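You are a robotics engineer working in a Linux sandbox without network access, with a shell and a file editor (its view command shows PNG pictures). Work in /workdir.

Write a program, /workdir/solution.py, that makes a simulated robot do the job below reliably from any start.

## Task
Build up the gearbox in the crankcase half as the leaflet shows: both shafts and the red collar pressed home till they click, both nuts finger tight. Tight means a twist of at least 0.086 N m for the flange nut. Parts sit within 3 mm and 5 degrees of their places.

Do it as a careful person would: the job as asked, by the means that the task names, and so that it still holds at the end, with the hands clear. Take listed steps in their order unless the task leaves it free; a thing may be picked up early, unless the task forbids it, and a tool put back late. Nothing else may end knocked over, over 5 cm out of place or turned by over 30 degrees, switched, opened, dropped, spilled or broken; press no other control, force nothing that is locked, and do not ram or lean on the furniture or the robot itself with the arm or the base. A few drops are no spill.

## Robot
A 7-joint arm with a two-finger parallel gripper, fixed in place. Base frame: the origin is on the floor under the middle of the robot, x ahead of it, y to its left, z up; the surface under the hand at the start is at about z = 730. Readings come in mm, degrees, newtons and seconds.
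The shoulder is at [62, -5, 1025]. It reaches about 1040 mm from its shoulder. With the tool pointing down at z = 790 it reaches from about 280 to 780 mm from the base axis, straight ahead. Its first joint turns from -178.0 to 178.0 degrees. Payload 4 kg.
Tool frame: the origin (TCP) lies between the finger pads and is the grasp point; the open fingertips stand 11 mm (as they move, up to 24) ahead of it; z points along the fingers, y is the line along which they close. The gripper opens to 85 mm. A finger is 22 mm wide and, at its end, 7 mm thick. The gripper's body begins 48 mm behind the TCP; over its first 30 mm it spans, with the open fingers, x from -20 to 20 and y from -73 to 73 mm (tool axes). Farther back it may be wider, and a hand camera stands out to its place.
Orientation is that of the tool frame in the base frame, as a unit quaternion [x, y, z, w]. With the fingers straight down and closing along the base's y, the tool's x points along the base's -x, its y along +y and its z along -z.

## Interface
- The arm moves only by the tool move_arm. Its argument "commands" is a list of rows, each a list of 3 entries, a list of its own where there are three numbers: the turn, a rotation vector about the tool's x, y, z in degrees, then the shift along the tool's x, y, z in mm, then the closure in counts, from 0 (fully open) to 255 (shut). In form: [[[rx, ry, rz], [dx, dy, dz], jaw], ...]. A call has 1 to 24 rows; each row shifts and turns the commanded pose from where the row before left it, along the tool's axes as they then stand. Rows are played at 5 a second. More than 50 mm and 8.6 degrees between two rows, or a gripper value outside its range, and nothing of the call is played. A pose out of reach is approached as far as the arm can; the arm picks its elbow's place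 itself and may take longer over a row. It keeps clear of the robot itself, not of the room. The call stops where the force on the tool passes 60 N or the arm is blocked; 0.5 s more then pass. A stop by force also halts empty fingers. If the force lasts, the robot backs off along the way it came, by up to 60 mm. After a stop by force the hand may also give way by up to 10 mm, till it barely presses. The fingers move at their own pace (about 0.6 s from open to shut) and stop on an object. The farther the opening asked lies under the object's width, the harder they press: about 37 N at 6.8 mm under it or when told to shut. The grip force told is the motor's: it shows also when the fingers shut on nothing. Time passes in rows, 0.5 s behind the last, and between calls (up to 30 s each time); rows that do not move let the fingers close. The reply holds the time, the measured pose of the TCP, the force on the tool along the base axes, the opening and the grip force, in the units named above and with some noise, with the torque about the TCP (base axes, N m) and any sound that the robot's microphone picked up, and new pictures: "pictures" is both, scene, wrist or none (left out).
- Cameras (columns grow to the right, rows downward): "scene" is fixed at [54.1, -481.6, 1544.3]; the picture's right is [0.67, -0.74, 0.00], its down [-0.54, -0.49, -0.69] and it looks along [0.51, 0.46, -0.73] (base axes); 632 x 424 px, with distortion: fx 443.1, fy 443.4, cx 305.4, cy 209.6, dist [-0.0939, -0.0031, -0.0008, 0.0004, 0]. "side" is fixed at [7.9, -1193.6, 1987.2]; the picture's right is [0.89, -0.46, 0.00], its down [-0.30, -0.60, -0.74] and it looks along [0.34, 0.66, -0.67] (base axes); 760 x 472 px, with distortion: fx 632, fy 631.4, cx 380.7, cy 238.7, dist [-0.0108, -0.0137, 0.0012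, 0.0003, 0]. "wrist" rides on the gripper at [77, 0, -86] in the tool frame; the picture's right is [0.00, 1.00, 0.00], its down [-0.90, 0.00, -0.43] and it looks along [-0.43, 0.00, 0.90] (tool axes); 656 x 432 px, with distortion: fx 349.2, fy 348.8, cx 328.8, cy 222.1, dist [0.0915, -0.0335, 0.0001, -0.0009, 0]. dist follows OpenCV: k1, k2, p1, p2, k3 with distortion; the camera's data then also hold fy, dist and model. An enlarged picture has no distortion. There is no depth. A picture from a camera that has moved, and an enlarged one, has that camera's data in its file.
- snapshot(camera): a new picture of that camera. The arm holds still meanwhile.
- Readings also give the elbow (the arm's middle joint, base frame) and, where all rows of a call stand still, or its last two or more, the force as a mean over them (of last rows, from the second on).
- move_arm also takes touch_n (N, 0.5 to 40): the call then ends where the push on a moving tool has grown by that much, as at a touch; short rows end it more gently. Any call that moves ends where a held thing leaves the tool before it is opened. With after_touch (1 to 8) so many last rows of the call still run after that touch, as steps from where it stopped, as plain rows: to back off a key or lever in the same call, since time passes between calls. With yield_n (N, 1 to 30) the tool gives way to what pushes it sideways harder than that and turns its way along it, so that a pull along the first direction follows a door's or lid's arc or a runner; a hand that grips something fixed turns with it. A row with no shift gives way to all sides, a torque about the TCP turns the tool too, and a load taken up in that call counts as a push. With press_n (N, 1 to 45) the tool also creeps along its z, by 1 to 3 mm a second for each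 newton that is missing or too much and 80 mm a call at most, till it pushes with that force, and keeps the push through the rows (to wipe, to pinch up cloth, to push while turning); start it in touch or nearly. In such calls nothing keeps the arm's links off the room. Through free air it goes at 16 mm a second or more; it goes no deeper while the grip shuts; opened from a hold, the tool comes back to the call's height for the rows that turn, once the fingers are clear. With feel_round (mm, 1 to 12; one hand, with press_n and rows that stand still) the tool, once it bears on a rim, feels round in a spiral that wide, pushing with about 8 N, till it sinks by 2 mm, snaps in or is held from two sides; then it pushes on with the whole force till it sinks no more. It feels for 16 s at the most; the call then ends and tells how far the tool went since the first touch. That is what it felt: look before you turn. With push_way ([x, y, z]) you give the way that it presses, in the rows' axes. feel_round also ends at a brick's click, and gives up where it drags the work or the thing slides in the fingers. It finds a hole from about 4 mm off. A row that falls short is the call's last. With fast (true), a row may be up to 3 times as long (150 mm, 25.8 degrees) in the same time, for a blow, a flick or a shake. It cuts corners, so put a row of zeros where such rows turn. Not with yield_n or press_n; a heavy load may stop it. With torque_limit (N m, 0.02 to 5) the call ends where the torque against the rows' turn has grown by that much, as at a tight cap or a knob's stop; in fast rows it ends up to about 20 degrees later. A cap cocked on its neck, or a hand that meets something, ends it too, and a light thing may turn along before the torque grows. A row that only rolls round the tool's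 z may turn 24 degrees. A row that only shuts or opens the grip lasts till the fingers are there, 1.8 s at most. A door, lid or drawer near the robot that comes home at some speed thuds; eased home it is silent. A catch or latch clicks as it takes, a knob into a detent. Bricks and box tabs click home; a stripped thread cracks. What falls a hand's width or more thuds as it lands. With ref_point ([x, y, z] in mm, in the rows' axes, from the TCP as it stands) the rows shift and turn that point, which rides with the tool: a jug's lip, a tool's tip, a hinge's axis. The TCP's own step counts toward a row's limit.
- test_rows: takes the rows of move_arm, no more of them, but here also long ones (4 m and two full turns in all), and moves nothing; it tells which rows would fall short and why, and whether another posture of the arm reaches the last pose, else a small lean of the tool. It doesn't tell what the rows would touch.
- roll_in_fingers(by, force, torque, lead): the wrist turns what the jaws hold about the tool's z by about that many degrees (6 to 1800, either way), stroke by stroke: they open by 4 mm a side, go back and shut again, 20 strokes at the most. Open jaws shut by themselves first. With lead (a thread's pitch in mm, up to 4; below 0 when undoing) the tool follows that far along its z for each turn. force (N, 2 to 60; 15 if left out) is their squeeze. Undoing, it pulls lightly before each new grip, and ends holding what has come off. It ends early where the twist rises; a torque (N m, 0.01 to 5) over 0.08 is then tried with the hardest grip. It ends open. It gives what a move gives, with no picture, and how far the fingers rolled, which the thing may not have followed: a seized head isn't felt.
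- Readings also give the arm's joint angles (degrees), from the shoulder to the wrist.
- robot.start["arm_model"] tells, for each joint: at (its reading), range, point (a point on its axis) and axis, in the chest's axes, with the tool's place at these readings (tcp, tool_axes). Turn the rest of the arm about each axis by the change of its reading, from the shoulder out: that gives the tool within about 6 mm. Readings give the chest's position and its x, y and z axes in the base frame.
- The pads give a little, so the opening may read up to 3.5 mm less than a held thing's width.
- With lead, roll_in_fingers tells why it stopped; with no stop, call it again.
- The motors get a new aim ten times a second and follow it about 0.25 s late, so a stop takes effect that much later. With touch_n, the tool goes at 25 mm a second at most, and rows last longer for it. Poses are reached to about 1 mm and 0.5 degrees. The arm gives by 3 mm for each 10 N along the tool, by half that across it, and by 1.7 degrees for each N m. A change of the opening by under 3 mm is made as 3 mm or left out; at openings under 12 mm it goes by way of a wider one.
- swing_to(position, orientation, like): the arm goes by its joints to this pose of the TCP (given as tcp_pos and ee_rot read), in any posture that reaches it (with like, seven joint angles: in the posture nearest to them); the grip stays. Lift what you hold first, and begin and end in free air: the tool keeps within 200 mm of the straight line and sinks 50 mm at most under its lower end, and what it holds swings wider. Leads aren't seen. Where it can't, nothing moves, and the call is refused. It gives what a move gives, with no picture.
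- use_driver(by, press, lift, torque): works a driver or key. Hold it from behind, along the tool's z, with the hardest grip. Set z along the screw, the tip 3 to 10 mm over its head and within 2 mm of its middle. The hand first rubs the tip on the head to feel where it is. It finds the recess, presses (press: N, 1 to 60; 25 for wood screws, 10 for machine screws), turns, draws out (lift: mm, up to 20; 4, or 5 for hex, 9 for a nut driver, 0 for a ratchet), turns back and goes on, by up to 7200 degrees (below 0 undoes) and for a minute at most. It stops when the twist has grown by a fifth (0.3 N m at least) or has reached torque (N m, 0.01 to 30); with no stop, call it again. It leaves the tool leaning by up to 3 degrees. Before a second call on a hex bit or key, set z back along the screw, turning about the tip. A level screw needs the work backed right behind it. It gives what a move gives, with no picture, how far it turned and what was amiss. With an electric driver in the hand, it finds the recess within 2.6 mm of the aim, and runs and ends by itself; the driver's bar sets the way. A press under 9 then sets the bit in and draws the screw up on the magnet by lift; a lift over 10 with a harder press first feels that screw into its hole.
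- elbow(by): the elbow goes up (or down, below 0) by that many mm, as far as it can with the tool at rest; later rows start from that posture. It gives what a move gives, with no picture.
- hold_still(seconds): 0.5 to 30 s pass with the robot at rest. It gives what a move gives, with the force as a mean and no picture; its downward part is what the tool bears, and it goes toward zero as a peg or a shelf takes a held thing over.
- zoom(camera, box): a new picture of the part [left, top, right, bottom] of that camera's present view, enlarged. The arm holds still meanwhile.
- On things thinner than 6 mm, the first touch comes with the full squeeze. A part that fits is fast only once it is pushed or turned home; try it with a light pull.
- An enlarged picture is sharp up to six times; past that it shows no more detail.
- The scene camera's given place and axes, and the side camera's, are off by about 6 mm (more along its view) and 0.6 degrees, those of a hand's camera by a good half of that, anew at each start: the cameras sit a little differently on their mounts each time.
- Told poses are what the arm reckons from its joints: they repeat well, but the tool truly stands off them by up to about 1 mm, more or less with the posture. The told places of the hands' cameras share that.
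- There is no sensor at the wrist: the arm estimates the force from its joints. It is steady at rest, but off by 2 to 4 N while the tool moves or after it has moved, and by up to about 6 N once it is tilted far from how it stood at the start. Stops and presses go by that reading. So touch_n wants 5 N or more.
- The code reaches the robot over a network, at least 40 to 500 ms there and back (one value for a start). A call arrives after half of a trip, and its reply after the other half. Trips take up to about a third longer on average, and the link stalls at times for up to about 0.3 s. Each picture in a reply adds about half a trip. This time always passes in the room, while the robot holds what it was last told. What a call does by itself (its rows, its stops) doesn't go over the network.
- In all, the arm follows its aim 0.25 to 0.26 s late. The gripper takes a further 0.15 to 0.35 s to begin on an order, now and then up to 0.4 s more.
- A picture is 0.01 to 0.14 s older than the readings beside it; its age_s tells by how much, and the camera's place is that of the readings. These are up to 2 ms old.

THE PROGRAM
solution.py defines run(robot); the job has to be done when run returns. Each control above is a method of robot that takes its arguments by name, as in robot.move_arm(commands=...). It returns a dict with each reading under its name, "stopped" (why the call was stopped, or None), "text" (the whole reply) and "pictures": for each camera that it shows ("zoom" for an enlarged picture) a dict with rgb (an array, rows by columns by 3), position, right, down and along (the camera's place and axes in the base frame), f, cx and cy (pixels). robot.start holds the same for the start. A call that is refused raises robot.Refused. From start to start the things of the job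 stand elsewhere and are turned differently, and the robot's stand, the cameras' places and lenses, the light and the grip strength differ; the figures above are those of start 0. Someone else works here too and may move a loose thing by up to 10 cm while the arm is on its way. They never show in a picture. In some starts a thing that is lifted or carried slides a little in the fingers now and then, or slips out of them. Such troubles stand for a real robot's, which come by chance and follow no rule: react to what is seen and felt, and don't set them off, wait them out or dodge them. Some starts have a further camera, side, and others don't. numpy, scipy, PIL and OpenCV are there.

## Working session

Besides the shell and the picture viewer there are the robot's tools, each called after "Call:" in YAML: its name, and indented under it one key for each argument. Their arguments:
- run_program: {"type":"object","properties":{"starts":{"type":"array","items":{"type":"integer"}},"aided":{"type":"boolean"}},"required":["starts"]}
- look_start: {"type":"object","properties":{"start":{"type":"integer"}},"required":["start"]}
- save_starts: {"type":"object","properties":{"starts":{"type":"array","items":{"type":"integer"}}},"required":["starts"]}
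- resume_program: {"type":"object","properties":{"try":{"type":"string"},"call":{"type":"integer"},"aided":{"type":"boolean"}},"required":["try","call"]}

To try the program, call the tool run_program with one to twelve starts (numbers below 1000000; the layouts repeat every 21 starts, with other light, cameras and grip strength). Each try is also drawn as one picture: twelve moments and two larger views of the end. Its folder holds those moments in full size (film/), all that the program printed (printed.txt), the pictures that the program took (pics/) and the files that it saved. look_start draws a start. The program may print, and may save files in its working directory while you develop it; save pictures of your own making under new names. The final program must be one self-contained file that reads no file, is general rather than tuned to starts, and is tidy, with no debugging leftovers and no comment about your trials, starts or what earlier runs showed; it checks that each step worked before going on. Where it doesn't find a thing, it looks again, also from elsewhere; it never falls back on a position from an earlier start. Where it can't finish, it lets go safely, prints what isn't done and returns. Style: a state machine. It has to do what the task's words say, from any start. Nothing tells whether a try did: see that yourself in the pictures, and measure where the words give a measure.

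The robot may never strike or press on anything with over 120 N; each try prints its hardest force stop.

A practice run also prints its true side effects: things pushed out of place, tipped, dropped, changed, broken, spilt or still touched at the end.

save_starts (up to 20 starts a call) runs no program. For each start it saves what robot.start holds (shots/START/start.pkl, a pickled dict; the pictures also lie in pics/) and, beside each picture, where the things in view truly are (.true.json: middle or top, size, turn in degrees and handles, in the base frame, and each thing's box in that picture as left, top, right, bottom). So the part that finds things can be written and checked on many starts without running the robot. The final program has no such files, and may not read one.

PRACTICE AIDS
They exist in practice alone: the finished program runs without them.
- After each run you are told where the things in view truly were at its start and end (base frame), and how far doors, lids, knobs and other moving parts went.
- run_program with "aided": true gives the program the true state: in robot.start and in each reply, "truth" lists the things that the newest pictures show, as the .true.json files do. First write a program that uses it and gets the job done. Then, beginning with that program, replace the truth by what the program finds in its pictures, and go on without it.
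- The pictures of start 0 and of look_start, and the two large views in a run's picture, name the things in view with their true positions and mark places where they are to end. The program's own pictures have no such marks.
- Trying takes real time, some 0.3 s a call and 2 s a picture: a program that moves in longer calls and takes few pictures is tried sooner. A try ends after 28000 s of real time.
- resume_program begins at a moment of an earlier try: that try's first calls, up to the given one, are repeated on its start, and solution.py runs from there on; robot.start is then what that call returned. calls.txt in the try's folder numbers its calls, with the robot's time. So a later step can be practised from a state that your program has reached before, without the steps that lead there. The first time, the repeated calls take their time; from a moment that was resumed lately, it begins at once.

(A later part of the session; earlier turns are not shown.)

Call:
run_program:
  starts: [28,29,30,31,32,33,34,35]

```text
start 28: the program ran to its end; ended at 1807 s after 631 calls; force stops 0; side effects: none; picture: runs/021_start28/film.png
truly, at the start (base frame, mm): crankcase half middle [624.0, 128.0, 787.0], turned -180.0 degrees; red ringed bright gear middle [576.0, -19.0, 736.0], turned -44.0 degrees; red ringed dark gear middle [624.0, 363.0, 736.0], turned -91.0 degrees; yellow ringed bright gear middle [456.0, 362.0, 736.0], turned 75.0 degrees; yellow ringed dark gear middle [586.0, 264.0, 736.0], turned 20.0 degrees; green ringed bright gear middle [669.0, -27.0, 736.0], turned -33.0 degrees; green ringed dark gear middle [544.0, 400.0, 736.0], turned 44.0 degrees; blue ringed bright gear middle [774.0, 410.0, 736.0], turned 175.0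 degrees; blue ringed dark gear middle [398.0, -204.0, 736.0], turned -91.0 degrees; small bronze spacer middle [570.0, -199.0, 735.0], turned 24.0 degrees; large bronze spacer middle [451.0, 98.0, 735.0], turned -167.0 degrees; distance tube middle [458.0, 424.0, 757.0], turned -142.0 degrees; distance tube middle [392.0, -17.0, 757.0], turned 137.0 degrees; bearing bridge middle [819.0, -67.0, 735.0], turned -86.0 degrees; black oil seal middle [621.0, -274.0, 734.0], turned 77.0 degrees; front sprocket middle [712.0, -132.0, 735.0], turned -78.0 degrees
truly, at the end (base frame, mm): crankcase half middle [613.0, 119.0, 787.0], turned 175.0 degrees; red ringed bright gear middle [634.0, 117.0, 768.0], turned -6.0 degrees; red ringed dark gear middle [592.0, 120.0, 768.0], turned -59.0 degrees; yellow ringed bright gear middle [634.0, 117.0, 780.0], turned 0.0 degrees; yellow ringed dark gear middle [592.0, 121.0, 780.0], turned -10.0 degrees; green ringed bright gear middle [634.0, 117.0, 792.0], turned -83.0 degrees; green ringed dark gear middle [592.0, 120.0, 792.0], turned 24.0 degrees; blue ringed bright gear middle [634.0, 117.0, 804.0], turned 95.0 degrees; blue ringed dark gear middle [592.0, 121.0, 804.0], turned -167.0 degrees; small bronze spacer middle [634.0, 117.0, 815.0], turned 134.0 degrees; large bronze spacer middle [592.0, 121.0, 815.0], turned -62.0 degrees; distance tube middle [696.0, 112.0, 793.0], turned -73.0 degrees; distance tube middle [531.0, 126.0, 793.0], turned 129.0 degrees; bearing bridge middle [613.0, 119.0, 826.0], turned 175.0 degrees; black oil seal middle [592.0, 121.0, 835.0], turned 86.0 degrees; front sprocket middle [593.0, 120.0, 844.0], turned 6.0 degrees
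The dark shaft is in place: it clicked.
The bright shaft is in place: it clicked.
The red ringed bright gear is in place.
The red ringed dark gear is in place.
The yellow ringed bright gear is in place.
The yellow ringed dark gear is in place.
The green ringed bright gear is in place.
The green ringed dark gear is in place.
The blue ringed bright gear is in place.
The blue ringed dark gear is in place.
The distance tube is in place.
The distance tube is in place.
The small spacer is in place.
The large spacer is in place.
The bearing bridge is in place.
The oil seal is in place.
The flange nut is in place: it bears a twist of 0.18 N m.
The flange nut is in place: it bears a twist of 0.18 N m.
The front sprocket is in place.
The red collar is in place: it clicked.

start 29: the program ran to its end; ended at 893 s after 560 calls; force stops 0; side effects: none; picture: runs/021_start29/film.png
truly, at the start (base frame, mm): crankcase half middle [620.0, 100.0, 787.0], turned -90.0 degrees; red ringed bright gear middle [760.0, -14.0, 736.0], turned 132.0 degrees; red ringed dark gear middle [664.0, 320.0, 736.0], turned -44.0 degrees; yellow ringed bright gear middle [516.0, 123.0, 736.0], turned 7.0 degrees; yellow ringed dark gear middle [377.0, -17.0, 736.0], turned 84.0 degrees; green ringed bright gear middle [434.0, 91.0, 736.0], turned -32.0 degrees; green ringed dark gear middle [570.0, 432.0, 736.0], turned 5.0 degrees; blue ringed bright gear middle [550.0, 268.0, 736.0], turned -104.0 degrees; blue ringed dark gear middle [705.0, -119.0, 736.0], turned 169.0 degrees; small bronze spacer middle [726.0, -228.0, 735.0], turned 61.0 degrees; large bronze spacer middle [467.0, 456.0, 735.0], turned -160.0 degrees; distance tube middle [520.0, 199.0,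 757.0], turned 138.0 degrees; distance tube middle [624.0, -213.0, 757.0], turned -92.0 degrees; bearing bridge middle [784.0, 133.0, 735.0], turned -69.0 degrees; black oil seal middle [775.0, -138.0, 734.0], turned -52.0 degrees; front sprocket middle [595.0, -82.0, 735.0], turned 156.0 degrees
truly, at the end (base frame, mm): crankcase half middle [620.0, 100.0, 787.0], turned -90.0 degrees; red ringed bright gear middle [760.0, -14.0, 736.0], turned 132.0 degrees; red ringed dark gear middle [664.0, 320.0, 736.0], turned -44.0 degrees; yellow ringed bright gear middle [516.0, 123.0, 736.0], turned 7.0 degrees; yellow ringed dark gear middle [377.0, -17.0, 736.0], turned 84.0 degrees; green ringed bright gear middle [434.0, 91.0, 736.0], turned -32.0 degrees; green ringed dark gear middle [570.0, 432.0, 736.0], turned 5.0 degrees; blue ringed bright gear middle [550.0, 268.0, 736.0], turned -104.0 degrees; blue ringed dark gear middle [705.0, -119.0, 736.0], turned 169.0 degrees; small bronze spacer middle [726.0, -228.0, 735.0], turned 61.0 degrees; large bronze spacer middle [467.0, 456.0, 735.0], turned -160.0 degrees; distance tube middle [520.0, 199.0, 757.0], turned 138.0 degrees; distance tube middle [624.0, -213.0, 757.0], turned -92.0 degrees; bearing bridge middle [784.0, 133.0, 735.0], turned -69.0 degrees; black oil seal middle [775.0, -138.0, 734.0], turned -52.0 degrees; front sprocket middle [595.0, -82.0, 735.0], turned 156.0 degrees
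The dark shaft slipped from the fingers.
Not done: dark shaft, bright shaft, red ringed bright gear, red ringed dark gear, yellow ringed bright gear, yellow ringed dark gear, green ringed bright gear, green ringed dark gear, blue ringed bright gear, blue ringed dark gear, distance tube, distance tube, small spacer, large spacer, bearing bridge, oil seal, flange nut, flange nut, front sprocket, red collar

start 30: the program ran to its end; ended at 1466 s after 632 calls; force stops 0; side effects: none; picture: runs/021_start30/film.png
truly, at the start (base frame, mm): crankcase half middle [593.0, -144.0, 787.0], turned -84.0 degrees; red ringed bright gear middle [458.0, -366.0, 736.0], turned -94.0 degrees; red ringed dark gear middle [420.0, -186.0, 736.0], turned -139.0 degrees; yellow ringed bright gear middle [788.0, 137.0, 736.0], turned -84.0 degrees; yellow ringed dark gear middle [445.0, -463.0, 736.0], turned 144.0 degrees; green ringed bright gear middle [779.0, -398.0, 736.0], turned 52.0 degrees; green ringed dark gear middle [463.0, 65.0, 736.0], turned -145.0 degrees; blue ringed bright gear middle [564.0, 164.0, 736.0], turned 75.0 degrees; blue ringed dark gear middle [591.0, -512.0, 736.0], turned 164.0 degrees; small bronze spacer middle [694.0, -320.0, 735.0], turned 93.0 degrees; large bronze spacer middle [716.0, -10.0, 735.0], turned 36.0 degrees; distance tube middle [571.0, 11.0, 757.0], turned -148.0 degrees; distance tube middle [396.0, -370.0, 757.0], turned 84.0 degrees; bearing bridge middle [739.0, -163.0, 735.0], turned -90.0 degrees; black oil seal middle [674.0, -533.0, 734.0], turned 135.0 degrees; front sprocket middle [628.0, -427.0, 735.0], turned -167.0 degrees
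truly, at the end (base frame, mm): crankcase half middle [590.0, -144.0, 787.0], turned -84.0 degrees; red ringed bright gear middle [587.0, -123.0, 768.0], turned 168.0 degrees; red ringed dark gear middle [592.0, -165.0, 768.0], turned -152.0 degrees; yellow ringed bright gear middle [588.0, -123.0, 780.0], turned -167.0 degrees; yellow ringed dark gear middle [592.0, -165.0, 780.0], turned -145.0 degrees; green ringed bright gear middle [588.0, -123.0, 792.0], turned 11.0 degrees; green ringed dark gear middle [592.0, -165.0, 792.0], turned 15.0 degrees; blue ringed bright gear middle [588.0, -123.0, 804.0], turned 38.0 degrees; blue ringed dark gear middle [593.0, -165.0, 804.0], turned 127.0 degrees; small bronze spacer middle [587.0, -123.0, 815.0], turned 55.0 degrees; large bronze spacer middle [592.0, -165.0, 815.0], turned 73.0 degrees; distance tube middle [600.0, -227.0, 793.0], turned -112.0 degrees; distance tube middle [581.0, -62.0, 793.0], turned -5.0 degrees; bearing bridge middle [590.0, -144.0, 826.0], turned -84.0 degrees; black oil seal middle [592.0, -165.0, 835.0], turned -112.0 degrees; front sprocket middle [592.0, -165.0, 844.0], turned -71.0 degrees
The dark shaft is in place: it clicked.
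The bright shaft is in place: it clicked.
The red ringed bright gear is in place.
The red ringed dark gear is in place.
The yellow ringed bright gear is in place.
The yellow ringed dark gear is in place.
The green ringed bright gear is in place.
The green ringed dark gear is in place.
The blue ringed bright gear is in place.
The blue ringed dark gear is in place.
The distance tube is in place.
The distance tube is in place.
The small spacer is in place.
The large spacer is in place.
The bearing bridge is in place.
The oil seal is in place.
The flange nut is in place: it bears a twist of 0.18 N m.
The flange nut is in place: it bears a twist of 0.18 N m.
The front sprocket is in place.
The red collar is in place: it clicked.

start 31: the program ran to its end; ended at 1627 s after 664 calls; force stops 0; side effects: none; picture: runs/021_start31/film.png
truly, at the start (base frame, mm): crankcase half middle [638.0, 8.0, 787.0], turned -91.0 degrees; red ringed bright gear middle [494.0, -305.0, 736.0], turned 166.0 degrees; red ringed dark gear middle [341.0, 210.0, 736.0], turned -32.0 degrees; yellow ringed bright gear middle [661.0, 298.0, 736.0], turned 103.0 degrees; yellow ringed dark gear middle [490.0, -154.0, 736.0], turned 152.0 degrees; green ringed bright gear middle [613.0, -297.0, 736.0], turned -70.0 degrees; green ringed dark gear middle [526.0, 220.0, 736.0], turned 83.0 degrees; blue ringed bright gear middle [475.0, 30.0, 736.0], turned 124.0 degrees; blue ringed dark gear middle [558.0, -385.0, 736.0], turned 46.0 degrees; small bronze spacer middle [467.0, -70.0, 735.0], turned 82.0 degrees; large bronze spacer middle [503.0, 152.0, 735.0], turned -174.0 degrees; distance tube middle [594.0, 199.0, 757.0], turned -30.0 degrees; distance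 tube middle [412.0, -223.0, 757.0], turned 61.0 degrees; bearing bridge middle [810.0, -23.0, 735.0], turned -85.0 degrees; black oil seal middle [679.0, -369.0, 734.0], turned 176.0 degrees; front sprocket middle [764.0, -217.0, 735.0], turned -172.0 degrees
truly, at the end (base frame, mm): crankcase half middle [638.0, 9.0, 787.0], turned -91.0 degrees; red ringed bright gear middle [638.0, 29.0, 768.0], turned 27.0 degrees; red ringed dark gear middle [638.0, -12.0, 768.0], turned 12.0 degrees; yellow ringed bright gear middle [638.0, 30.0, 780.0], turned 64.0 degrees; yellow ringed dark gear middle [637.0, -13.0, 780.0], turned -97.0 degrees; green ringed bright gear middle [638.0, 29.0, 792.0], turned -101.0 degrees; green ringed dark gear middle [637.0, -13.0, 792.0], turned -158.0 degrees; blue ringed bright gear middle [638.0, 29.0, 804.0], turned -40.0 degrees; blue ringed dark gear middle [638.0, -12.0, 804.0], turned -168.0 degrees; small bronze spacer middle [638.0, 29.0, 815.0], turned -67.0 degrees; large bronze spacer middle [638.0, -13.0, 815.0], turned -9.0 degrees; distance tube middle [639.0, 91.0, 793.0], turned -81.0 degrees; distance tube middle [637.0, -74.0, 793.0], turned 102.0 degrees; bearing bridge middle [638.0, 9.0, 826.0], turned -90.0 degrees; black oil seal middle [638.0, -12.0, 835.0], turned -96.0 degrees; front sprocket middle [638.0, -13.0, 844.0], turned -90.0 degrees
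The dark shaft is in place: it clicked.
The bright shaft is in place: it clicked.
The red ringed bright gear slipped from the fingers.
The red ringed bright gear is in place.
The red ringed dark gear is in place.
The yellow ringed bright gear is in place.
The yellow ringed dark gear is in place.
The green ringed bright gear slipped from the fingers.
The green ringed bright gear is in place.
The green ringed dark gear is in place.
The blue ringed bright gear is in place.
The blue ringed dark gear is in place.
The distance tube is in place.
The distance tube is in place.
The small spacer is in place.
The large spacer is in place.
The bearing bridge is in place.
The oil seal is in place.
The flange nut is in place: it bears a twist of 0.18 N m.
The flange nut is in place: it bears a twist of 0.18 N m.
The front sprocket is in place.
The red collar is in place: it clicked.

start 32: the program ran to its end; ended at 1460 s after 596 calls; force stops 0; side effects: none; picture: runs/021_start32/film.png
truly, at the start (base frame, mm): crankcase half middle [620.0, 27.0, 787.0], turned -88.0 degrees; red ringed bright gear middle [515.0, 68.0, 736.0], turned 79.0 degrees; red ringed dark gear middle [862.0, 380.0, 736.0], turned 103.0 degrees; yellow ringed bright gear middle [745.0, 382.0, 736.0], turned -105.0 degrees; yellow ringed dark gear middle [817.0, 153.0, 736.0], turned 56.0 degrees; green ringed bright gear middle [620.0, -149.0, 736.0], turned -33.0 degrees; green ringed dark gear middle [414.0, 307.0, 736.0], turned 8.0 degrees; blue ringed bright gear middle [569.0, 182.0, 736.0], turned -99.0 degrees; blue ringed dark gear middle [478.0, 131.0, 736.0], turned 99.0 degrees; small bronze spacer middle [495.0, -315.0, 735.0], turned -141.0 degrees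; large bronze spacer middle [524.0, 391.0, 735.0], turned -159.0 degrees; distance tube middle [495.0, 208.0, 757.0], turned -146.0 degrees; distance tube middle [732.0, -101.0, 757.0], turned 151.0 degrees; bearing bridge middle [740.0, 50.0, 735.0], turned -90.0 degrees; black oil seal middle [490.0, -61.0, 734.0], turned 86.0 degrees; front sprocket middle [483.0, -131.0, 735.0], turned -13.0 degrees
truly, at the end (base frame, mm): crankcase half middle [619.0, 26.0, 787.0], turned -89.0 degrees; red ringed bright gear middle [618.0, 47.0, 768.0], turned 6.0 degrees; red ringed dark gear middle [619.0, 5.0, 768.0], turned 0.0 degrees; yellow ringed bright gear middle [618.0, 47.0, 780.0], turned 162.0 degrees; yellow ringed dark gear middle [619.0, 5.0, 780.0], turned 100.0 degrees; green ringed bright gear middle [618.0, 46.0, 792.0], turned -138.0 degrees; green ringed dark gear middle [619.0, 5.0, 792.0], turned 145.0 degrees; blue ringed bright gear middle [619.0, 46.0, 804.0], turned -130.0 degrees; blue ringed dark gear middle [619.0, 4.0, 804.0], turned 175.0 degrees; small bronze spacer middle [619.0, 47.0, 815.0], turned -93.0 degrees; large bronze spacer middle [620.0, 5.0, 815.0], turned -141.0 degrees; distance tube middle [618.0, 108.0, 793.0], turned 153.0 degrees; distance tube middle [620.0, -58.0, 793.0], turned -43.0 degrees; bearing bridge middle [619.0, 26.0, 826.0], turned -89.0 degrees; black oil seal middle [619.0, 5.0, 835.0], turned -93.0 degrees; front sprocket middle [620.0, 5.0, 844.0], turned 63.0 degrees
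The dark shaft is in place: it clicked.
The bright shaft is in place: it clicked.
The red ringed bright gear is in place.
The red ringed dark gear is in place.
The yellow ringed bright gear is in place.
The yellow ringed dark gear is in place.
The green ringed bright gear is in place.
The green ringed dark gear is in place.
The blue ringed bright gear is in place.
The blue ringed dark gear is in place.
The distance tube is in place.
The distance tube is in place.
The small spacer is in place.
The large spacer is in place.
The bearing bridge is in place.
The oil seal is in place.
The flange nut is in place: it bears a twist of 0.18 N m.
The flange nut is in place: it bears a twist of 0.18 N m.
The front sprocket is in place.
The red collar is in place: it clicked.

start 33: the program ran to its end; ended at 1574 s after 619 calls; force stops 0; side effects: none; picture: runs/021_start33/film.png
truly, at the start (base frame, mm): crankcase half middle [597.0, -66.0, 787.0], turned -180.0 degrees; red ringed bright gear middle [399.0, -324.0, 736.0], turned 149.0 degrees; red ringed dark gear middle [554.0, 309.0, 736.0], turned 13.0 degrees; yellow ringed bright gear middle [523.0, 121.0, 736.0], turned 39.0 degrees; yellow ringed dark gear middle [445.0, -254.0, 736.0], turned 91.0 degrees; green ringed bright gear middle [738.0, -219.0, 736.0], turned -177.0 degrees; green ringed dark gear middle [809.0, 105.0, 736.0], turned 171.0 degrees; blue ringed bright gear middle [649.0, 88.0, 736.0], turned -141.0 degrees; blue ringed dark gear middle [592.0, -196.0, 736.0], turned -141.0 degrees; small bronze spacer middle [770.0, -303.0, 735.0], turned 114.0 degrees; large bronze spacer middle [584.0, 97.0, 735.0], turned 174.0 degrees; distance tube middle [424.0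, 98.0, 757.0], turned 72.0 degrees; distance tube middle [560.0, -258.0, 757.0], turned 18.0 degrees; bearing bridge middle [788.0, -65.0, 735.0], turned -110.0 degrees; black oil seal middle [502.0, -372.0, 734.0], turned 103.0 degrees; front sprocket middle [717.0, -432.0, 735.0], turned -33.0 degrees
truly, at the end (base frame, mm): crankcase half middle [596.0, -65.0, 787.0], turned 180.0 degrees; red ringed bright gear middle [617.0, -65.0, 768.0], turned -175.0 degrees; red ringed dark gear middle [575.0, -64.0, 768.0], turned -50.0 degrees; yellow ringed bright gear middle [617.0, -65.0, 780.0], turned 125.0 degrees; yellow ringed dark gear middle [574.0, -64.0, 780.0], turned 85.0 degrees; green ringed bright gear middle [617.0, -65.0, 792.0], turned -146.0 degrees; green ringed dark gear middle [574.0, -64.0, 792.0], turned -174.0 degrees; blue ringed bright gear middle [617.0, -65.0, 804.0], turned 173.0 degrees; blue ringed dark gear middle [575.0, -64.0, 804.0], turned -65.0 degrees; small bronze spacer middle [616.0, -64.0, 815.0], turned 98.0 degrees; large bronze spacer middle [575.0, -64.0, 815.0], turned -156.0 degrees; distance tube middle [679.0, -65.0, 793.0], turned 70.0 degrees; distance tube middle [512.0, -65.0, 793.0], turned 15.0 degrees; bearing bridge middle [596.0, -65.0, 826.0], turned -180.0 degrees; black oil seal middle [575.0, -64.0, 835.0], turned 132.0 degrees; front sprocket middle [575.0, -65.0, 844.0], turned 41.0 degrees
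The dark shaft is in place: it clicked.
The bright shaft is in place: it clicked.
The red ringed bright gear is in place.
The red ringed dark gear is in place.
The yellow ringed bright gear is in place.
The yellow ringed dark gear is in place.
The green ringed bright gear is in place.
The green ringed dark gear is in place.
The blue ringed bright gear is in place.
The blue ringed dark gear is in place.
The distance tube is in place.
The distance tube is in place.
The small spacer is in place.
The large spacer is in place.
The bearing bridge is in place.
The oil seal is in place.
The flange nut is in place: it bears a twist of 0.18 N m.
The flange nut is in place: it bears a twist of 0.18 N m.
The front sprocket is in place.
The red collar is in place: it clicked.

start 34: the program ran to its end; ended at 1452 s after 631 calls; force stops 0; side effects: none; picture: runs/021_start34/film.png
truly, at the start (base frame, mm): crankcase half middle [623.0, -127.0, 787.0], turned -97.0 degrees; red ringed bright gear middle [486.0, -144.0, 736.0], turned -132.0 degrees; red ringed dark gear middle [411.0, 168.0, 736.0], turned 70.0 degrees; yellow ringed bright gear middle [427.0, -223.0, 736.0], turned -69.0 degrees; yellow ringed dark gear middle [774.0, -436.0, 736.0], turned 48.0 degrees; green ringed bright gear middle [648.0, -392.0, 736.0], turned 35.0 degrees; green ringed dark gear middle [791.0, 4.0, 736.0], turned -10.0 degrees; blue ringed bright gear middle [443.0, -27.0, 736.0], turned -12.0 degrees; blue ringed dark gear middle [415.0, -376.0, 736.0], turned -10.0 degrees; small bronze spacer middle [479.0, -322.0, 735.0], turned 61.0 degrees; large bronze spacer middle [571.0, 25.0, 735.0], turned -161.0 degrees; distance tube middle [550.0, 177.0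, 757.0], turned -169.0 degrees; distance tube middle [668.0, -321.0, 757.0], turned 22.0 degrees; bearing bridge middle [765.0, -162.0, 735.0], turned 95.0 degrees; black oil seal middle [495.0, -424.0, 734.0], turned -178.0 degrees; front sprocket middle [661.0, -477.0, 735.0], turned -58.0 degrees
truly, at the end (base frame, mm): crankcase half middle [623.0, -127.0, 787.0], turned -98.0 degrees; red ringed bright gear middle [626.0, -106.0, 768.0], turned -132.0 degrees; red ringed dark gear middle [620.0, -148.0, 768.0], turned -11.0 degrees; yellow ringed bright gear middle [626.0, -107.0, 780.0], turned 161.0 degrees; yellow ringed dark gear middle [620.0, -148.0, 780.0], turned 144.0 degrees; green ringed bright gear middle [626.0, -107.0, 792.0], turned 29.0 degrees; green ringed dark gear middle [620.0, -148.0, 792.0], turned 71.0 degrees; blue ringed bright gear middle [626.0, -107.0, 804.0], turned -93.0 degrees; blue ringed dark gear middle [620.0, -148.0, 804.0], turned 165.0 degrees; small bronze spacer middle [626.0, -107.0, 815.0], turned 96.0 degrees; large bronze spacer middle [620.0, -148.0, 815.0], turned -32.0 degrees; distance tube middle [612.0, -210.0, 793.0], turned -86.0 degrees; distance tube middle [635.0, -45.0, 793.0], turned 45.0 degrees; bearing bridge middle [623.0, -127.0, 826.0], turned -97.0 degrees; black oil seal middle [621.0, -148.0, 835.0], turned -82.0 degrees; front sprocket middle [621.0, -148.0, 844.0], turned 39.0 degrees
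The dark shaft is in place: it clicked.
The bright shaft is in place: it clicked.
The red ringed bright gear is in place.
The red ringed dark gear is in place.
The yellow ringed bright gear is in place.
The yellow ringed dark gear is in place.
The green ringed bright gear is in place.
The green ringed dark gear is in place.
The blue ringed bright gear is in place.
The blue ringed dark gear is in place.
The distance tube is in place.
The distance tube is in place.
The small spacer is in place.
The large spacer is in place.
The bearing bridge is in place.
The oil seal is in place.
The flange nut is in place: it bears a twist of 0.18 N m.
The flange nut slipped from the fingers.
The flange nut is in place: it bears a twist of 0.18 N m.
The front sprocket is in place.
The red collar is in place: it clicked.

start 35: the program ran to its end; ended at 1623 s after 634 calls; force stops 0; side effects: none; picture: runs/021_start35/film.png
truly, at the start (base frame, mm): crankcase half middle [617.0, 48.0, 787.0], turned -92.0 degrees; red ringed bright gear middle [435.0, -225.0, 736.0], turned 8.0 degrees; red ringed dark gear middle [801.0, 429.0, 736.0], turned 26.0 degrees; yellow ringed bright gear middle [355.0, 198.0, 736.0], turned 77.0 degrees; yellow ringed dark gear middle [433.0, 87.0, 736.0], turned 173.0 degrees; green ringed bright gear middle [484.0, -66.0, 736.0], turned 80.0 degrees; green ringed dark gear middle [446.0, 192.0, 736.0], turned -89.0 degrees; blue ringed bright gear middle [559.0, 212.0, 736.0], turned -159.0 degrees; blue ringed dark gear middle [521.0, -234.0, 736.0], turned 25.0 degrees; small bronze spacer middle [681.0, -203.0, 735.0], turned 25.0 degrees; large bronze spacer middle [560.0, 347.0, 735.0], turned 168.0 degrees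; distance tube middle [661.0, 228.0, 757.0], turned 81.0 degrees; distance tube middle [753.0, -150.0, 757.0], turned 141.0 degrees; bearing bridge middle [756.0, 6.0, 735.0], turned -95.0 degrees; black oil seal middle [512.0, -325.0, 734.0], turned -172.0 degrees; front sprocket middle [572.0, -145.0, 735.0], turned 7.0 degrees
truly, at the end (base frame, mm): crankcase half middle [617.0, 48.0, 787.0], turned -92.0 degrees; red ringed bright gear middle [618.0, 69.0, 768.0], turned -98.0 degrees; red ringed dark gear middle [616.0, 27.0, 768.0], turned 109.0 degrees; yellow ringed bright gear middle [618.0, 70.0, 780.0], turned 104.0 degrees; yellow ringed dark gear middle [616.0, 27.0, 780.0], turned -110.0 degrees; green ringed bright gear middle [618.0, 70.0, 792.0], turned 143.0 degrees; green ringed dark gear middle [616.0, 27.0, 792.0], turned -134.0 degrees; blue ringed bright gear middle [618.0, 69.0, 804.0], turned 111.0 degrees; blue ringed dark gear middle [616.0, 27.0, 804.0], turned 46.0 degrees; small bronze spacer middle [618.0, 69.0, 815.0], turned 26.0 degrees; large bronze spacer middle [616.0, 27.0, 815.0], turned -149.0 degrees; distance tube middle [621.0, 131.0, 793.0], turned 17.0 degrees; distance tube middle [615.0, -35.0, 793.0], turned -128.0 degrees; bearing bridge middle [617.0, 49.0, 826.0], turned -92.0 degrees; black oil seal middle [617.0, 27.0, 835.0], turned -24.0 degrees; front sprocket middle [617.0, 28.0, 844.0], turned 67.0 degrees
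The dark shaft is in place: it clicked.
The bright shaft is in place: it clicked.
The red ringed bright gear is in place.
The red ringed dark gear is in place.
The yellow ringed bright gear is in place.
The yellow ringed dark gear is in place.
The green ringed bright gear is in place.
The green ringed dark gear is in place.
The blue ringed bright gear is in place.
The blue ringed dark gear is in place.
The distance tube is in place.
The distance tube is in place.
The small spacer is in place.
The large spacer is in place.
The bearing bridge is in place.
The oil seal is in place.
The flange nut is in place: it bears a twist of 0.18 N m.
The flange nut is in place: it bears a twist of 0.18 N m.
The front sprocket is in place.
The red collar is in place: it clicked.
```

```bash
cd /workdir; for r in 28 29 30 31 32 33 34 35; do echo "== $r"; python3 sm.py 021_start$r | sed -E 's/([A-Z]{3})[A-Z_]*@/\1@/g; s/stopped in row 3: it sank and be/sank/g' | grep -v -E '^[a-z ]* t[0-9]+: FIN@[0-9]+ PIC@[0-9]+ CAR@[0-9]+ THR@[0-9]+ (\[[0-9]+ sank\] )?CHE@[0-9]+ level=[0-9.-]+ (MES@[0-9]+ CHE@[0-9]+ level=[0-9.-]+ )?NEX@[0-9]+$'; done
```

```text
== 28
dark..; dark..2.75 1.5; brig..2.5 1.75; red ..1.75; red ..1.0; yellow ringed bright gear t351: FIN@152 PIC@155 CAR@161 THR@165 [172 sank] CHE@173 level=1.25 NEX@178
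green ringed bright gear t500: FIN@216 PIC@219 FIN@225 PIC@230 CAR@236 THR@240 [247 sank] CHE@248 level=1.25 NEX@253
gree..0.75; blue..0.25; blue..0.0; dist..0.5; dist..-0.75; small spacer t868: FIN@379 PIC@382 CAR@387 THR@391 [394 sank] CHE@395 level=0.0 NEX@400
larg..0.0; bearing bridge t975: FIN@424 PIC@427 RAK@427 FIN@433 PIC@438 CAR@443 THR@447 CHE@452 level=-0.25 NEX@457
oil ..0.5; flan..6.75 -1.0; flan..7.75 0.0; fron..0.0; red collar t1723: FIN@593 PIC@596 CAR@602 THR@606 [611 sank] CHE@612 level=1.5 PRE@617 <snap> CHE@624 level=0.5 NEX@630
 t1800: FIN@630

== 29
dark..; dark shaft t43: SUR@29 FIN@53 CAL@53 SUR@63 FIN@81 CAL@81 SUR@91 FIN@115 CAL@115 SUR@125 FIN@143 CAL@143 SUR@153 FIN@177 CAL@177 SUR@187 FIN@205 CAL@205 SUR@215 FIN@239 CAL@239 SUR@249 FIN@267 CAL@267 SUR@277 FIN@301 CAL@301 SUR@311 FIN@329 CAL@329 SUR@339 FIN@363 CAL@363 SUR@373 FIN@391 CAL@391 SUR@401 FIN@425 CAL@425 FIN@435 PIC@438 CAR@443 THR@447 CAR@454 THR@461 CAR@468 THR@475 CAR@480 SET@483 FIN@487 PIC@492 CAR@498 SET@501 FIN@505 PIC@510 CAR@516 CAR@522 THR@525 CAR@532 <thud> [536 stopped in row 15: the held thin] CHE@536 level=None level=None FIN@543 FIN@559

== 30
dark..; dark..2.0 1.5; brig..3.25 1.5; red ..0.0; red ringed dark gear t212: FIN@126 PIC@129 CAR@135 THR@139 CHE@148 level=6.5 MES@153 CHE@165 level=0.75 NEX@170
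yell..0.0; yellow ringed dark gear t330: FIN@193 PIC@196 CAR@201 THR@205 CHE@211 level=7.25 MES@216 CHE@227 level=0.75 NEX@232
green ringed bright gear t401: FIN@232 PIC@235 FIN@242 PIC@247 CAR@252 THR@256 [262 sank] CHE@263 level=-0.75 NEX@268
blue..-0.5; blue..-0.75; dist..-0.25; dist..0.25; smal..1.25; larg..0.5; bear..-0.25; oil seal t830: FIN@471 PIC@474 CAR@479 THR@483 [488 sank] CHE@489 level=0.5 NEX@494
flan..7.25 -0.25; flan..7.5 -0.25; fron..1.25; red collar t1404: FIN@598 PIC@601 CAR@606 THR@610 [613 sank] CHE@614 level=5.0 PRE@619 <snap> CHE@625 [626 stopped in row 2: the held thing] level=0.25 NEX@631
 t1462: FIN@631

== 31
dark..; dark..3.25 2.0; brig..2.25 1.25; red ringed bright gear t192: FIN@110 PIC@113 CAR@118 <thud> [120 stopped in row 6: the held thing] CHE@120 level=None level=None FIN@127 PIC@131 CAR@137 SET@140 FIN@145 PIC@151 CAR@156 THR@160 CHE@169 level=0.25 NEX@174
red ..0.0; yell..1.0; yellow ringed dark gear t423: FIN@224 PIC@227 CAR@233 THR@237 CHE@246 level=7.75 MES@251 CHE@260 level=1.0 NEX@265
green ringed bright gear t503: FIN@265 PIC@268 CAR@273 [274 stopped in row 6: the held thing] CHE@274 level=None level=None FIN@282 PIC@285 CAR@290 THR@294 CHE@301 level=0.5 NEX@306
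gree..1.25; blue..0.25; blue..0.25; dist..0.5; dist..0.5; smal..1.0; larg..0.25; bear..0.25; oil ..0.25; flan..6.25 -1.0; flan..7.0 -0.5; fron..-0.5; red collar t1555: FIN@625 PIC@628 CAR@634 THR@638 [641 sank] CHE@642 level=2.0 PRE@647 <snap> CHE@657 [658 stopped in row 4: the held thing] level=0.5 NEX@663
 t1622: FIN@663

== 32
dark..; dark..3.0 1.5; brig..2.25 1.5; red ..0.0; red ..0.5; yell..-0.25; yell..0.75; gree..0.5; gree..1.0; blue..-0.25; blue..0.5; dist..-0.25; dist..0.75; small spacer t664: FIN@355 PIC@358 CAR@365 THR@369 [372 sank] CHE@373 level=-0.5 NEX@378
larg..-0.5; bear..-0.5; oil ..0.25; flan..7.0 0.0; flan..6.5 -0.75; front sprocket t1341: FIN@532 PIC@535 CAR@540 THR@544 [549 sank] CHE@550 level=-0.75 NEX@555
red collar t1388: FIN@555 PIC@558 CAR@563 THR@567 [573 sank] CHE@574 level=0.75 PRE@579 <snap> CHE@589 [590 stopped in row 3: the held thing] level=0.0 NEX@595
 t1455: FIN@595

== 33
dark..; dark..3.5 2.0; brig..1.75 1.25; red ..1.25; red ..1.0; yellow ringed bright gear t320: FIN@156 PIC@159 CAR@165 THR@169 [172 sank] CHE@173 level=0.25 NEX@178
yell..0.75; gree..1.25; green ringed dark gear t464: FIN@224 PIC@227 CAR@233 THR@237 CHE@243 level=7.75 MES@248 CHE@258 level=1.25 NEX@263
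blue..1.25; dist..1.0; dist..-0.75; smal..1.25; larg..0.25; bear..0.0; oil ..2.0; flan..7.25 0.25; flan..6.5 0.0; fron..0.25; red collar t1487: FIN@575 PIC@578 CAR@583 THR@587 [594 sank] CHE@597 level=6.25 PRE@602 <snap> CHE@612 [613 stopped in row 2: the held thing] level=0.5 NEX@618
 t1568: FIN@618

== 34
dark..; dark..2.25 1.25; brig..1.5 1.5; red ..1.25; red ..0.25; yell..-0.25; yell..0.25; gree..0.25; gree..1.75; blue..0.0; blue..1.0; dist..-0.25; dist..0.5; smal..1.0; larg..1.0; bear..0.25; oil seal t753: FIN@423 PIC@426 CAR@431 THR@435 [442 sank] CHE@443 level=0.25 NEX@448
flan..6.75 -0.25; flange nut t1048: FIN@491 PIC@494 CAR@499 <thud> [501 stopped in row 5: the held thing] CHE@501 level=None level=None FIN@508 PIC@511 CAR@517 THR@521 CHE@525 level=7.0 TIG@530 [544 the grip shut on nothing] [545 the grip shut on nothing] [546 the grip shut on nothing] [547 the jaws are shut, and hold noth] [548 the jaws are shut, and hold noth] [549 the jaws are shut, and hold noth] CHE@549 level=1.75 TIG@554 CHE@564 level=-1.0 NEX@569
fron..-0.5; red ..1.0 0.5;  t1448: FIN@630

== 35
dark..; dark..2.5 1.25; brig..2.25 1.25; red ..0.0; red ringed dark gear t264: FIN@132 PIC@135 CAR@141 THR@145 CHE@154 level=7.5 MES@159 CHE@169 level=0.5 NEX@174
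yell..0.0; yell..0.25; green ringed bright gear t453: FIN@225 PIC@228 FIN@234 PIC@239 CAR@245 THR@249 CHE@257 level=0.75 NEX@262
gree..0.25; blue..-0.25; blue ringed dark gear t629: FIN@311 PIC@314 CAR@319 THR@323 CHE@330 level=8.25 MES@335 CHE@345 level=0.75 NEX@350
dist..-0.5; dist..-0.5; small spacer t803: FIN@395 PIC@398 CAR@403 THR@407 [411 sank] CHE@412 level=-1.0 NEX@417
larg..0.75; bear..0.0; oil seal t938: FIN@464 PIC@467 CAR@472 THR@476 [482 sank] CHE@483 level=-2.5 NEX@488
flan..6.75 -1.25; flan..5.75 -1.75; fron..-1.5; red collar t1539: FIN@595 PIC@598 CAR@603 THR@607 [611 sank] CHE@612 level=1.25 PRE@617 <snap> CHE@627 level=0.0 NEX@633
 t1618: FIN@633
```

View /workdir/runs/021_start29/film.png

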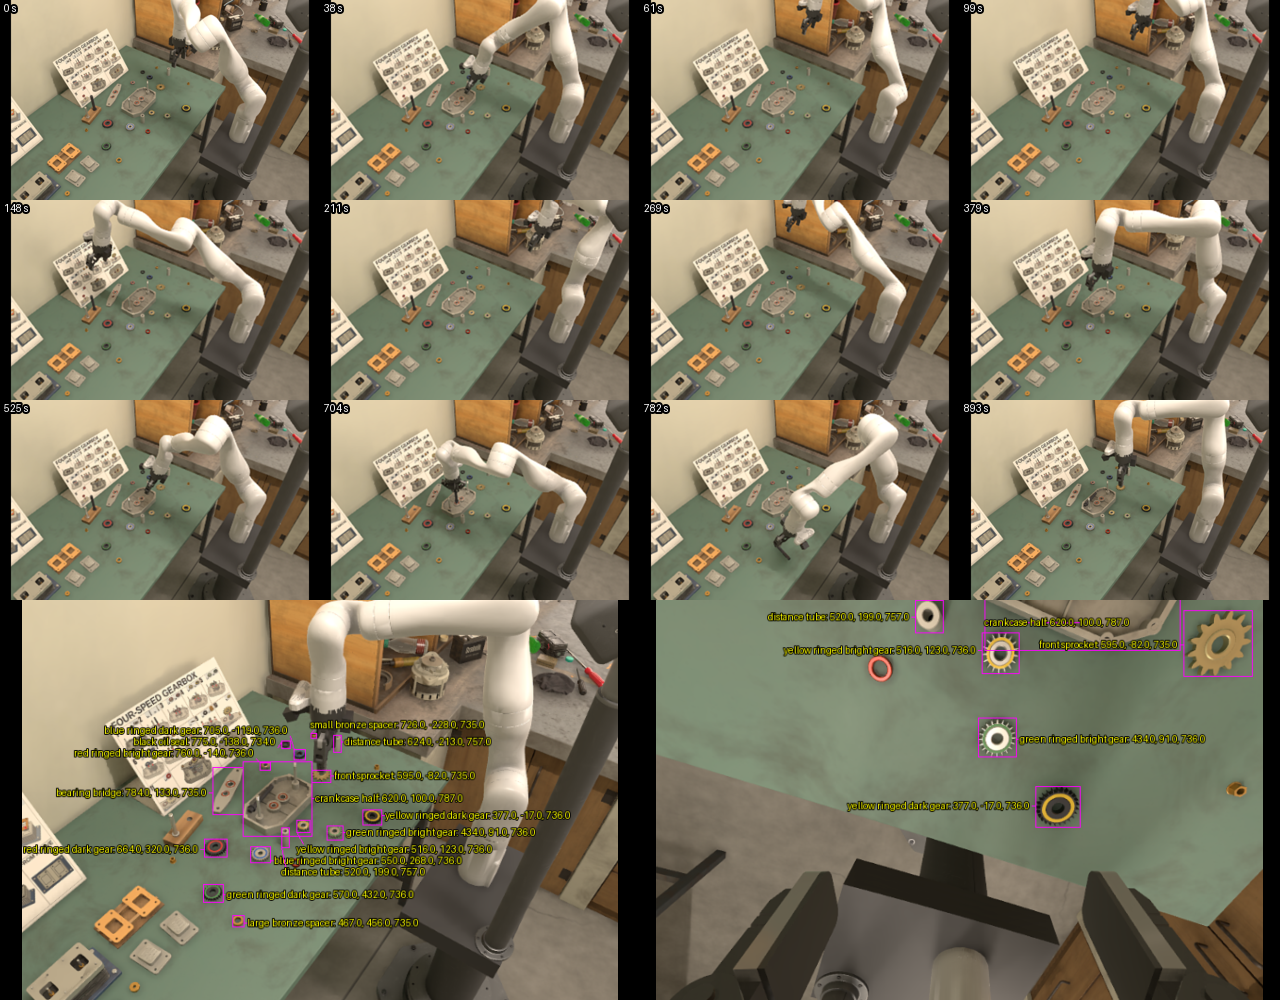

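```bash
cd /workdir && ls && wc -l src/*.py && python3 sm.py 021_start29 0 65 -f -a | head -150
```

```text
core.py
dev_drop.py
dev_log.py
dev_pack.py
dev_trace.py
dl.py
ed.py
lib0.py
lib1.py
lib2.py
meas.py
meas2.py
meas3.py
mk.py
mont.py
my
own.py
pics
rect.py
replay.py
rl.py
runs
shots
sm.py
solution.py
src
src_v0
src_v1
src_v2
src_v3
start0
t1.py
t10.py
t11.py
t12.py
t13.py
t14.py
t15.py
t16.py
t17.py
t18.py
t19.py
t2.py
t20.py
t21.py
t22.py
t23.py
t24.py
t25.py
t26.py
t27.py
t28.py
t29.py
t3.py
t30.py
t31.py
t32.py
t33.py
t34.py
t35.py
t36.py
t37.py
t38.py
t39.py
t4.py
t40.py
t41.py
t42.py
t43.py
t44.py
t45.py
t46.py
t47.py
t48.py
t49.py
t5.py
t50.py
t51.py
t52.py
t6.py
t7.py
t8.py
t9.py
tl.py
tomo.py
x_hand.py
x_survey.py
   83 src/a_head.py
  201 src/b_shapes.py
  143 src/c_parts.py
  229 src/d_vision.py
  293 src/e_arm.py
  121 src/f_bench.py
  224 src/g_plan.py
  151 src/h_find.py
  592 src/i_job.py
 2037 total
dark shaft t0: START@0 SURVEY@1 FIND_CASE@19 CALIBRATE@19 (case 0.86 0.80 0.0 d1.8) (case 0.79 0.95 0.0 d2.5) (case 0.83 0.94 0.0 d2.5) (case 0.76 0.94 0.0 d2.3) (case 0.74 0.95 0.0 d2.4) (case 0.67 0.79 0.0 d1.9) (case 0.79 0.96 0.0 d3.2) (case 0.73 0.97 0.0 d5.3) (case 0.54 0.94 0.0 d0.1) (case 1.11 0.98 0.0 d9.0) (case 0.70 0.81 0.0 d3.7) (case 1.36 0.99 0.1 d8.8) (case 1.15 0.99 0.0 d8.4) (case 0.93 1.00 0.1 d8.6) (case 1.31 0.98 0.1 d9.0)
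dark shaft t43: SURVEY@29 FIND_CASE@53 CALIBRATE@53 (case 0.97 0.95 0.1 d2.3) (case 0.82 0.94 0.0 d2.9) (case 0.72 0.89 0.0 d2.8) (case 0.80 0.81 0.0 d3.3) (case 0.87 0.94 0.0 d1.6) (case 1.22 0.98 0.1 d8.6) (case 0.82 0.93 0.0 d2.7) (case 0.53 0.91 0.0 d1.8) (case 1.12 0.98 0.1 d9.1) (case 1.11 0.97 0.0 d8.7) (case 1.33 0.99 0.1 d8.7) (case 0.87 0.73 0.0 d2.5) (case 0.74 0.96 0.0 d7.6) (case 0.85 0.76 0.1 d1.4) (case 1.33 0.99 0.1 d8.8) SURVEY@63
```

```bash
cd /workdir && cat src/h_find.py
```

```text
# ---------------------------------------------------------------- finding things

# How firmly the camera is kept to its told place and axes. Its roll can hardly be told from a turn of what it sees.
MOUNT_STIFFNESS = np.array([0.1, 0.1, 0.1, 3, 3, 10])


def views_of(shape, pose, views, most=2):
    """The views that show a thing from most nearly above."""
    middle = carry(pose, shape.centre)
    showing = [view for view in views if view.shows(middle)[0]]
    return sorted(showing, key=lambda view: angle_between(view.eye - middle[0], UP))[:most]


def showing(shape, pose, views):
    """The views that show a thing nearly as fully as the best of them does."""
    shares = [view.shows(thinned(shape.body, 200), pose).mean() for view in views]
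    return [view for view, share in zip(views, shares) if share > 0.7 * max(shares)]


def slack_on_table(pose, shift, spin):
    """The spread, along a thing's own axes, of sliding and spinning on the table."""
    upright = abs(pose[2, :3]) > 0.7
    return [*(shift * ~upright), *(spin * upright)]


def ranked(shape, poses, views, spin=5):
    """Fits a shape roughly at each pose; the best match first."""
    matches = [fit(shape, pose, seen, slack_on_table(pose, 2, spin), (1,))
               for pose in poses if (seen := views_of(shape, pose, views))]
    matches.sort(key=lambda match: -match.score)
    return [match for index, match in enumerate(matches)
            if all(np.linalg.norm(match.pose[:3, 3] - better.pose[:3, 3]) > 4 for better in matches[:index])]


def shown(places, views):
    return places[np.any([view.shows(places) for view in views], axis=0)]


def cases_in(shape, views, places):
    poses = search(shape, laid(shape, spun(10), places), views, 3)
    return ranked(shape, [pose @ pose_of(axes=turn(z=spin)) for pose in poses for spin in range(-16, 17, 8)], views)


def blocks_in(views, bench):
    places = shown(bench.occupied(34, 4), views)
    return ranked(BLOCK, search(BLOCK, laid(BLOCK, spun(6, 180), places), views, 4), views)


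def sightings(part, views, bench, anyhow):
    """Where the views may show a part: as it is laid out, or also lying any other way on the table."""
    shape = part.shape
    places = shown(bench.occupied(shape.radius + 4, 4 if part is BRIDGE else 2), views)
    poses = [block.pose @ socket for block in blocks_in(views, bench) for socket in SOCKETS] if part in SHAFTS else []
    for rest in rests_of(part)[:3 if anyhow else part not in SHAFTS]:
        spins = spun(10 if part is BRIDGE or abs(rest[2, 2]) < 0.5 else 360)
        poses += search(shape, laid(shape, spins @ rest, places), views, 4)
    return [match for match in ranked(shape, poses, views) if match.colours > 0.3]


def attitudes(part, steepest):
    """Poses in which a part may lean: its axis in all directions, and the bridge at all spins too."""
    step = 20 if part is BRIDGE else 12
    return [on_the_table(part.shape, turn(z=bearing) @ turn(y=tilt) @ spin[:3, :3])
            for tilt in np.linspace(0, steepest, round(steepest / step) + 1)
            for bearing in np.linspace(0, 360, int(360 / step * np.sin(np.radians(tilt))) + 1, endpoint=False)
            for spin in spun(12 if part is BRIDGE else 360)]


def strays(part, views, places, grounds, on_edge):
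    """Where the views may show a part that lies on one of some height maps, the lowest first; the likeliest first.

    Flat parts on edge look much like the case's rim, and are only looked for when asked.
    """
    shape, support = part.shape, widened(grounds[-1], 2)
    flat = shape.flat and not on_edge
    steepest = 40 if part is BRIDGE else 60 if flat else 90 if part.reversible else 180
    batches = (rested(shape, poses, grounds, support) for poses in laid(shape, attitudes(part, steepest), places))
    matches = [fit(shape, pose, seen, [2, 2, 2.5, 6, 6, 6], (1.3, 0.6))
               for pose in search(shape, batches, views, 10, on_table=False) if (seen := showing(shape, pose, views))]
    matches = [match for match in matches if not flat or angle_between(match.pose[:3, 2], UP) < 65]
    return sorted(matches, key=lambda match: -match.edges * match.colours)


def identified(part, pose, views, spread):
    """The match of a part at a pose if close-ups show it there, and not one that looks like it."""
    def closely(shape, pose):
        return fit(shape, pose, views, [*spread[:5], 20 if shape is NUT.shape else spread[5]], (1, 0.4, 0.15))

    poses = [pose]
    if part is BRIDGE:
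        poses.append(pose @ spun(180)[1])
    elif part is NUT:
        poses.append(upside_down(part.shape, pose))
    match = max((closely(part.shape, pose) for pose in poses), key=lambda match: match.score)
    rivals = [rival for group in LOOKALIKES if part in group for rival in group if rival is not part]
    if match.edges < 0.8 or match.colours < 0.5:
        return None
    return match if all(closely(rival.shape, pose).score < match.score for rival in rivals) else None


def in_the_fingers(part, pose, view):
    """A held part where a close-up shows it: near the pose expected, unless it has plainly slid or swung."""
    shape, spin, pivot = part.shape, 20 if part is NUT else 1, UP * np.mean(part.hold)

    def slid_from(pose):
        rough = fit(shape, pose, [view], [3.5, 1, 3.5, 0, 4, spin], (1.3, 0.6), pivot)
        return fit(shape, rough.pose, [view], [1.5, 0.3, 1.5, 0, 2, spin / 4], (0.4, 0.15), pivot)

    kept = fit(shape, pose, [view], [1.2, 0.7, 1.2, 0, 0.6, spin], (0.7, 0.3, 0.15), pivot)
    others = [slid_from(pose)]
    if shape.slender and max(kept.edges, others[0].edges) < 0.95:
        others += map(slid_from, varied(pose, pivot, np.outer(np.linspace(-60, 60, 16), [0, 0, 0, 0, 1, 0])))
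    other = max(others, key=lambda match: match.edges * match.colours)
    return other if other.edges > kept.edges + 0.06 else kept


def level_of(step, case, view, expected):
    """The height at which a view shows a step's part on its pin, or None."""
    levels = step.seat + np.arange(-4, 16, 0.25)
    shape = step.part.shape
    poses = case @ np.array([step.pose(level) for level in levels])
    aspect = view.aspect(shape, case @ step.pose(step.seat + 3))
    edges = view.edge_score(aspect, poses, 0.35 * view.pixels_per_mm(poses[0, :3, 3]))
    colours = view.colour_score(aspect, poses)
    best = np.argmax(edges + colours)
    like_the_case = list(shape.surfaces) == ["grey"]
    least = 0.72 if like_the_case and not expected else 0.55
    return levels[best] if edges[best] > least and colours[best] > 0.6 else None


def calibration(shape, views, poses, mount_error):
    """The camera's mount error and the shape's one pose on the table, from its pose as each view has it."""
    told = [view.pose @ np.linalg.inv(mount_error) for view in views]
    points = [view.aspect(shape, pose, 60).edges[:, :3] for view, pose in zip(views, poses)]

    def unpacked(x):
        return pose_of(x[:3], turn(*x[3:6])), pose_of([*x[6:8], TABLE], turn(z=x[8]))

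    def misfit(x):
        error, true = unpacked(x)
        misses = [MOUNT_STIFFNESS * x[:6]]
        for view, pose, camera, some in zip(views, poses, told, points):
            seen = carry(np.linalg.inv(view.pose) @ pose, some)
            meant = carry(np.linalg.inv(camera @ error) @ true, some)
            misses.append((meant[:, :2] * seen[:, 2:] / meant[:, 2:] - seen[:, :2]).ravel())
        return np.concatenate(misses)

    result = least_squares(misfit, [0] * 6 + [*poses[0][:2, 3], heading(poses[0][:3, 0])])
    return *unpacked(result.x), np.sqrt(np.mean(result.fun ** 2))
```

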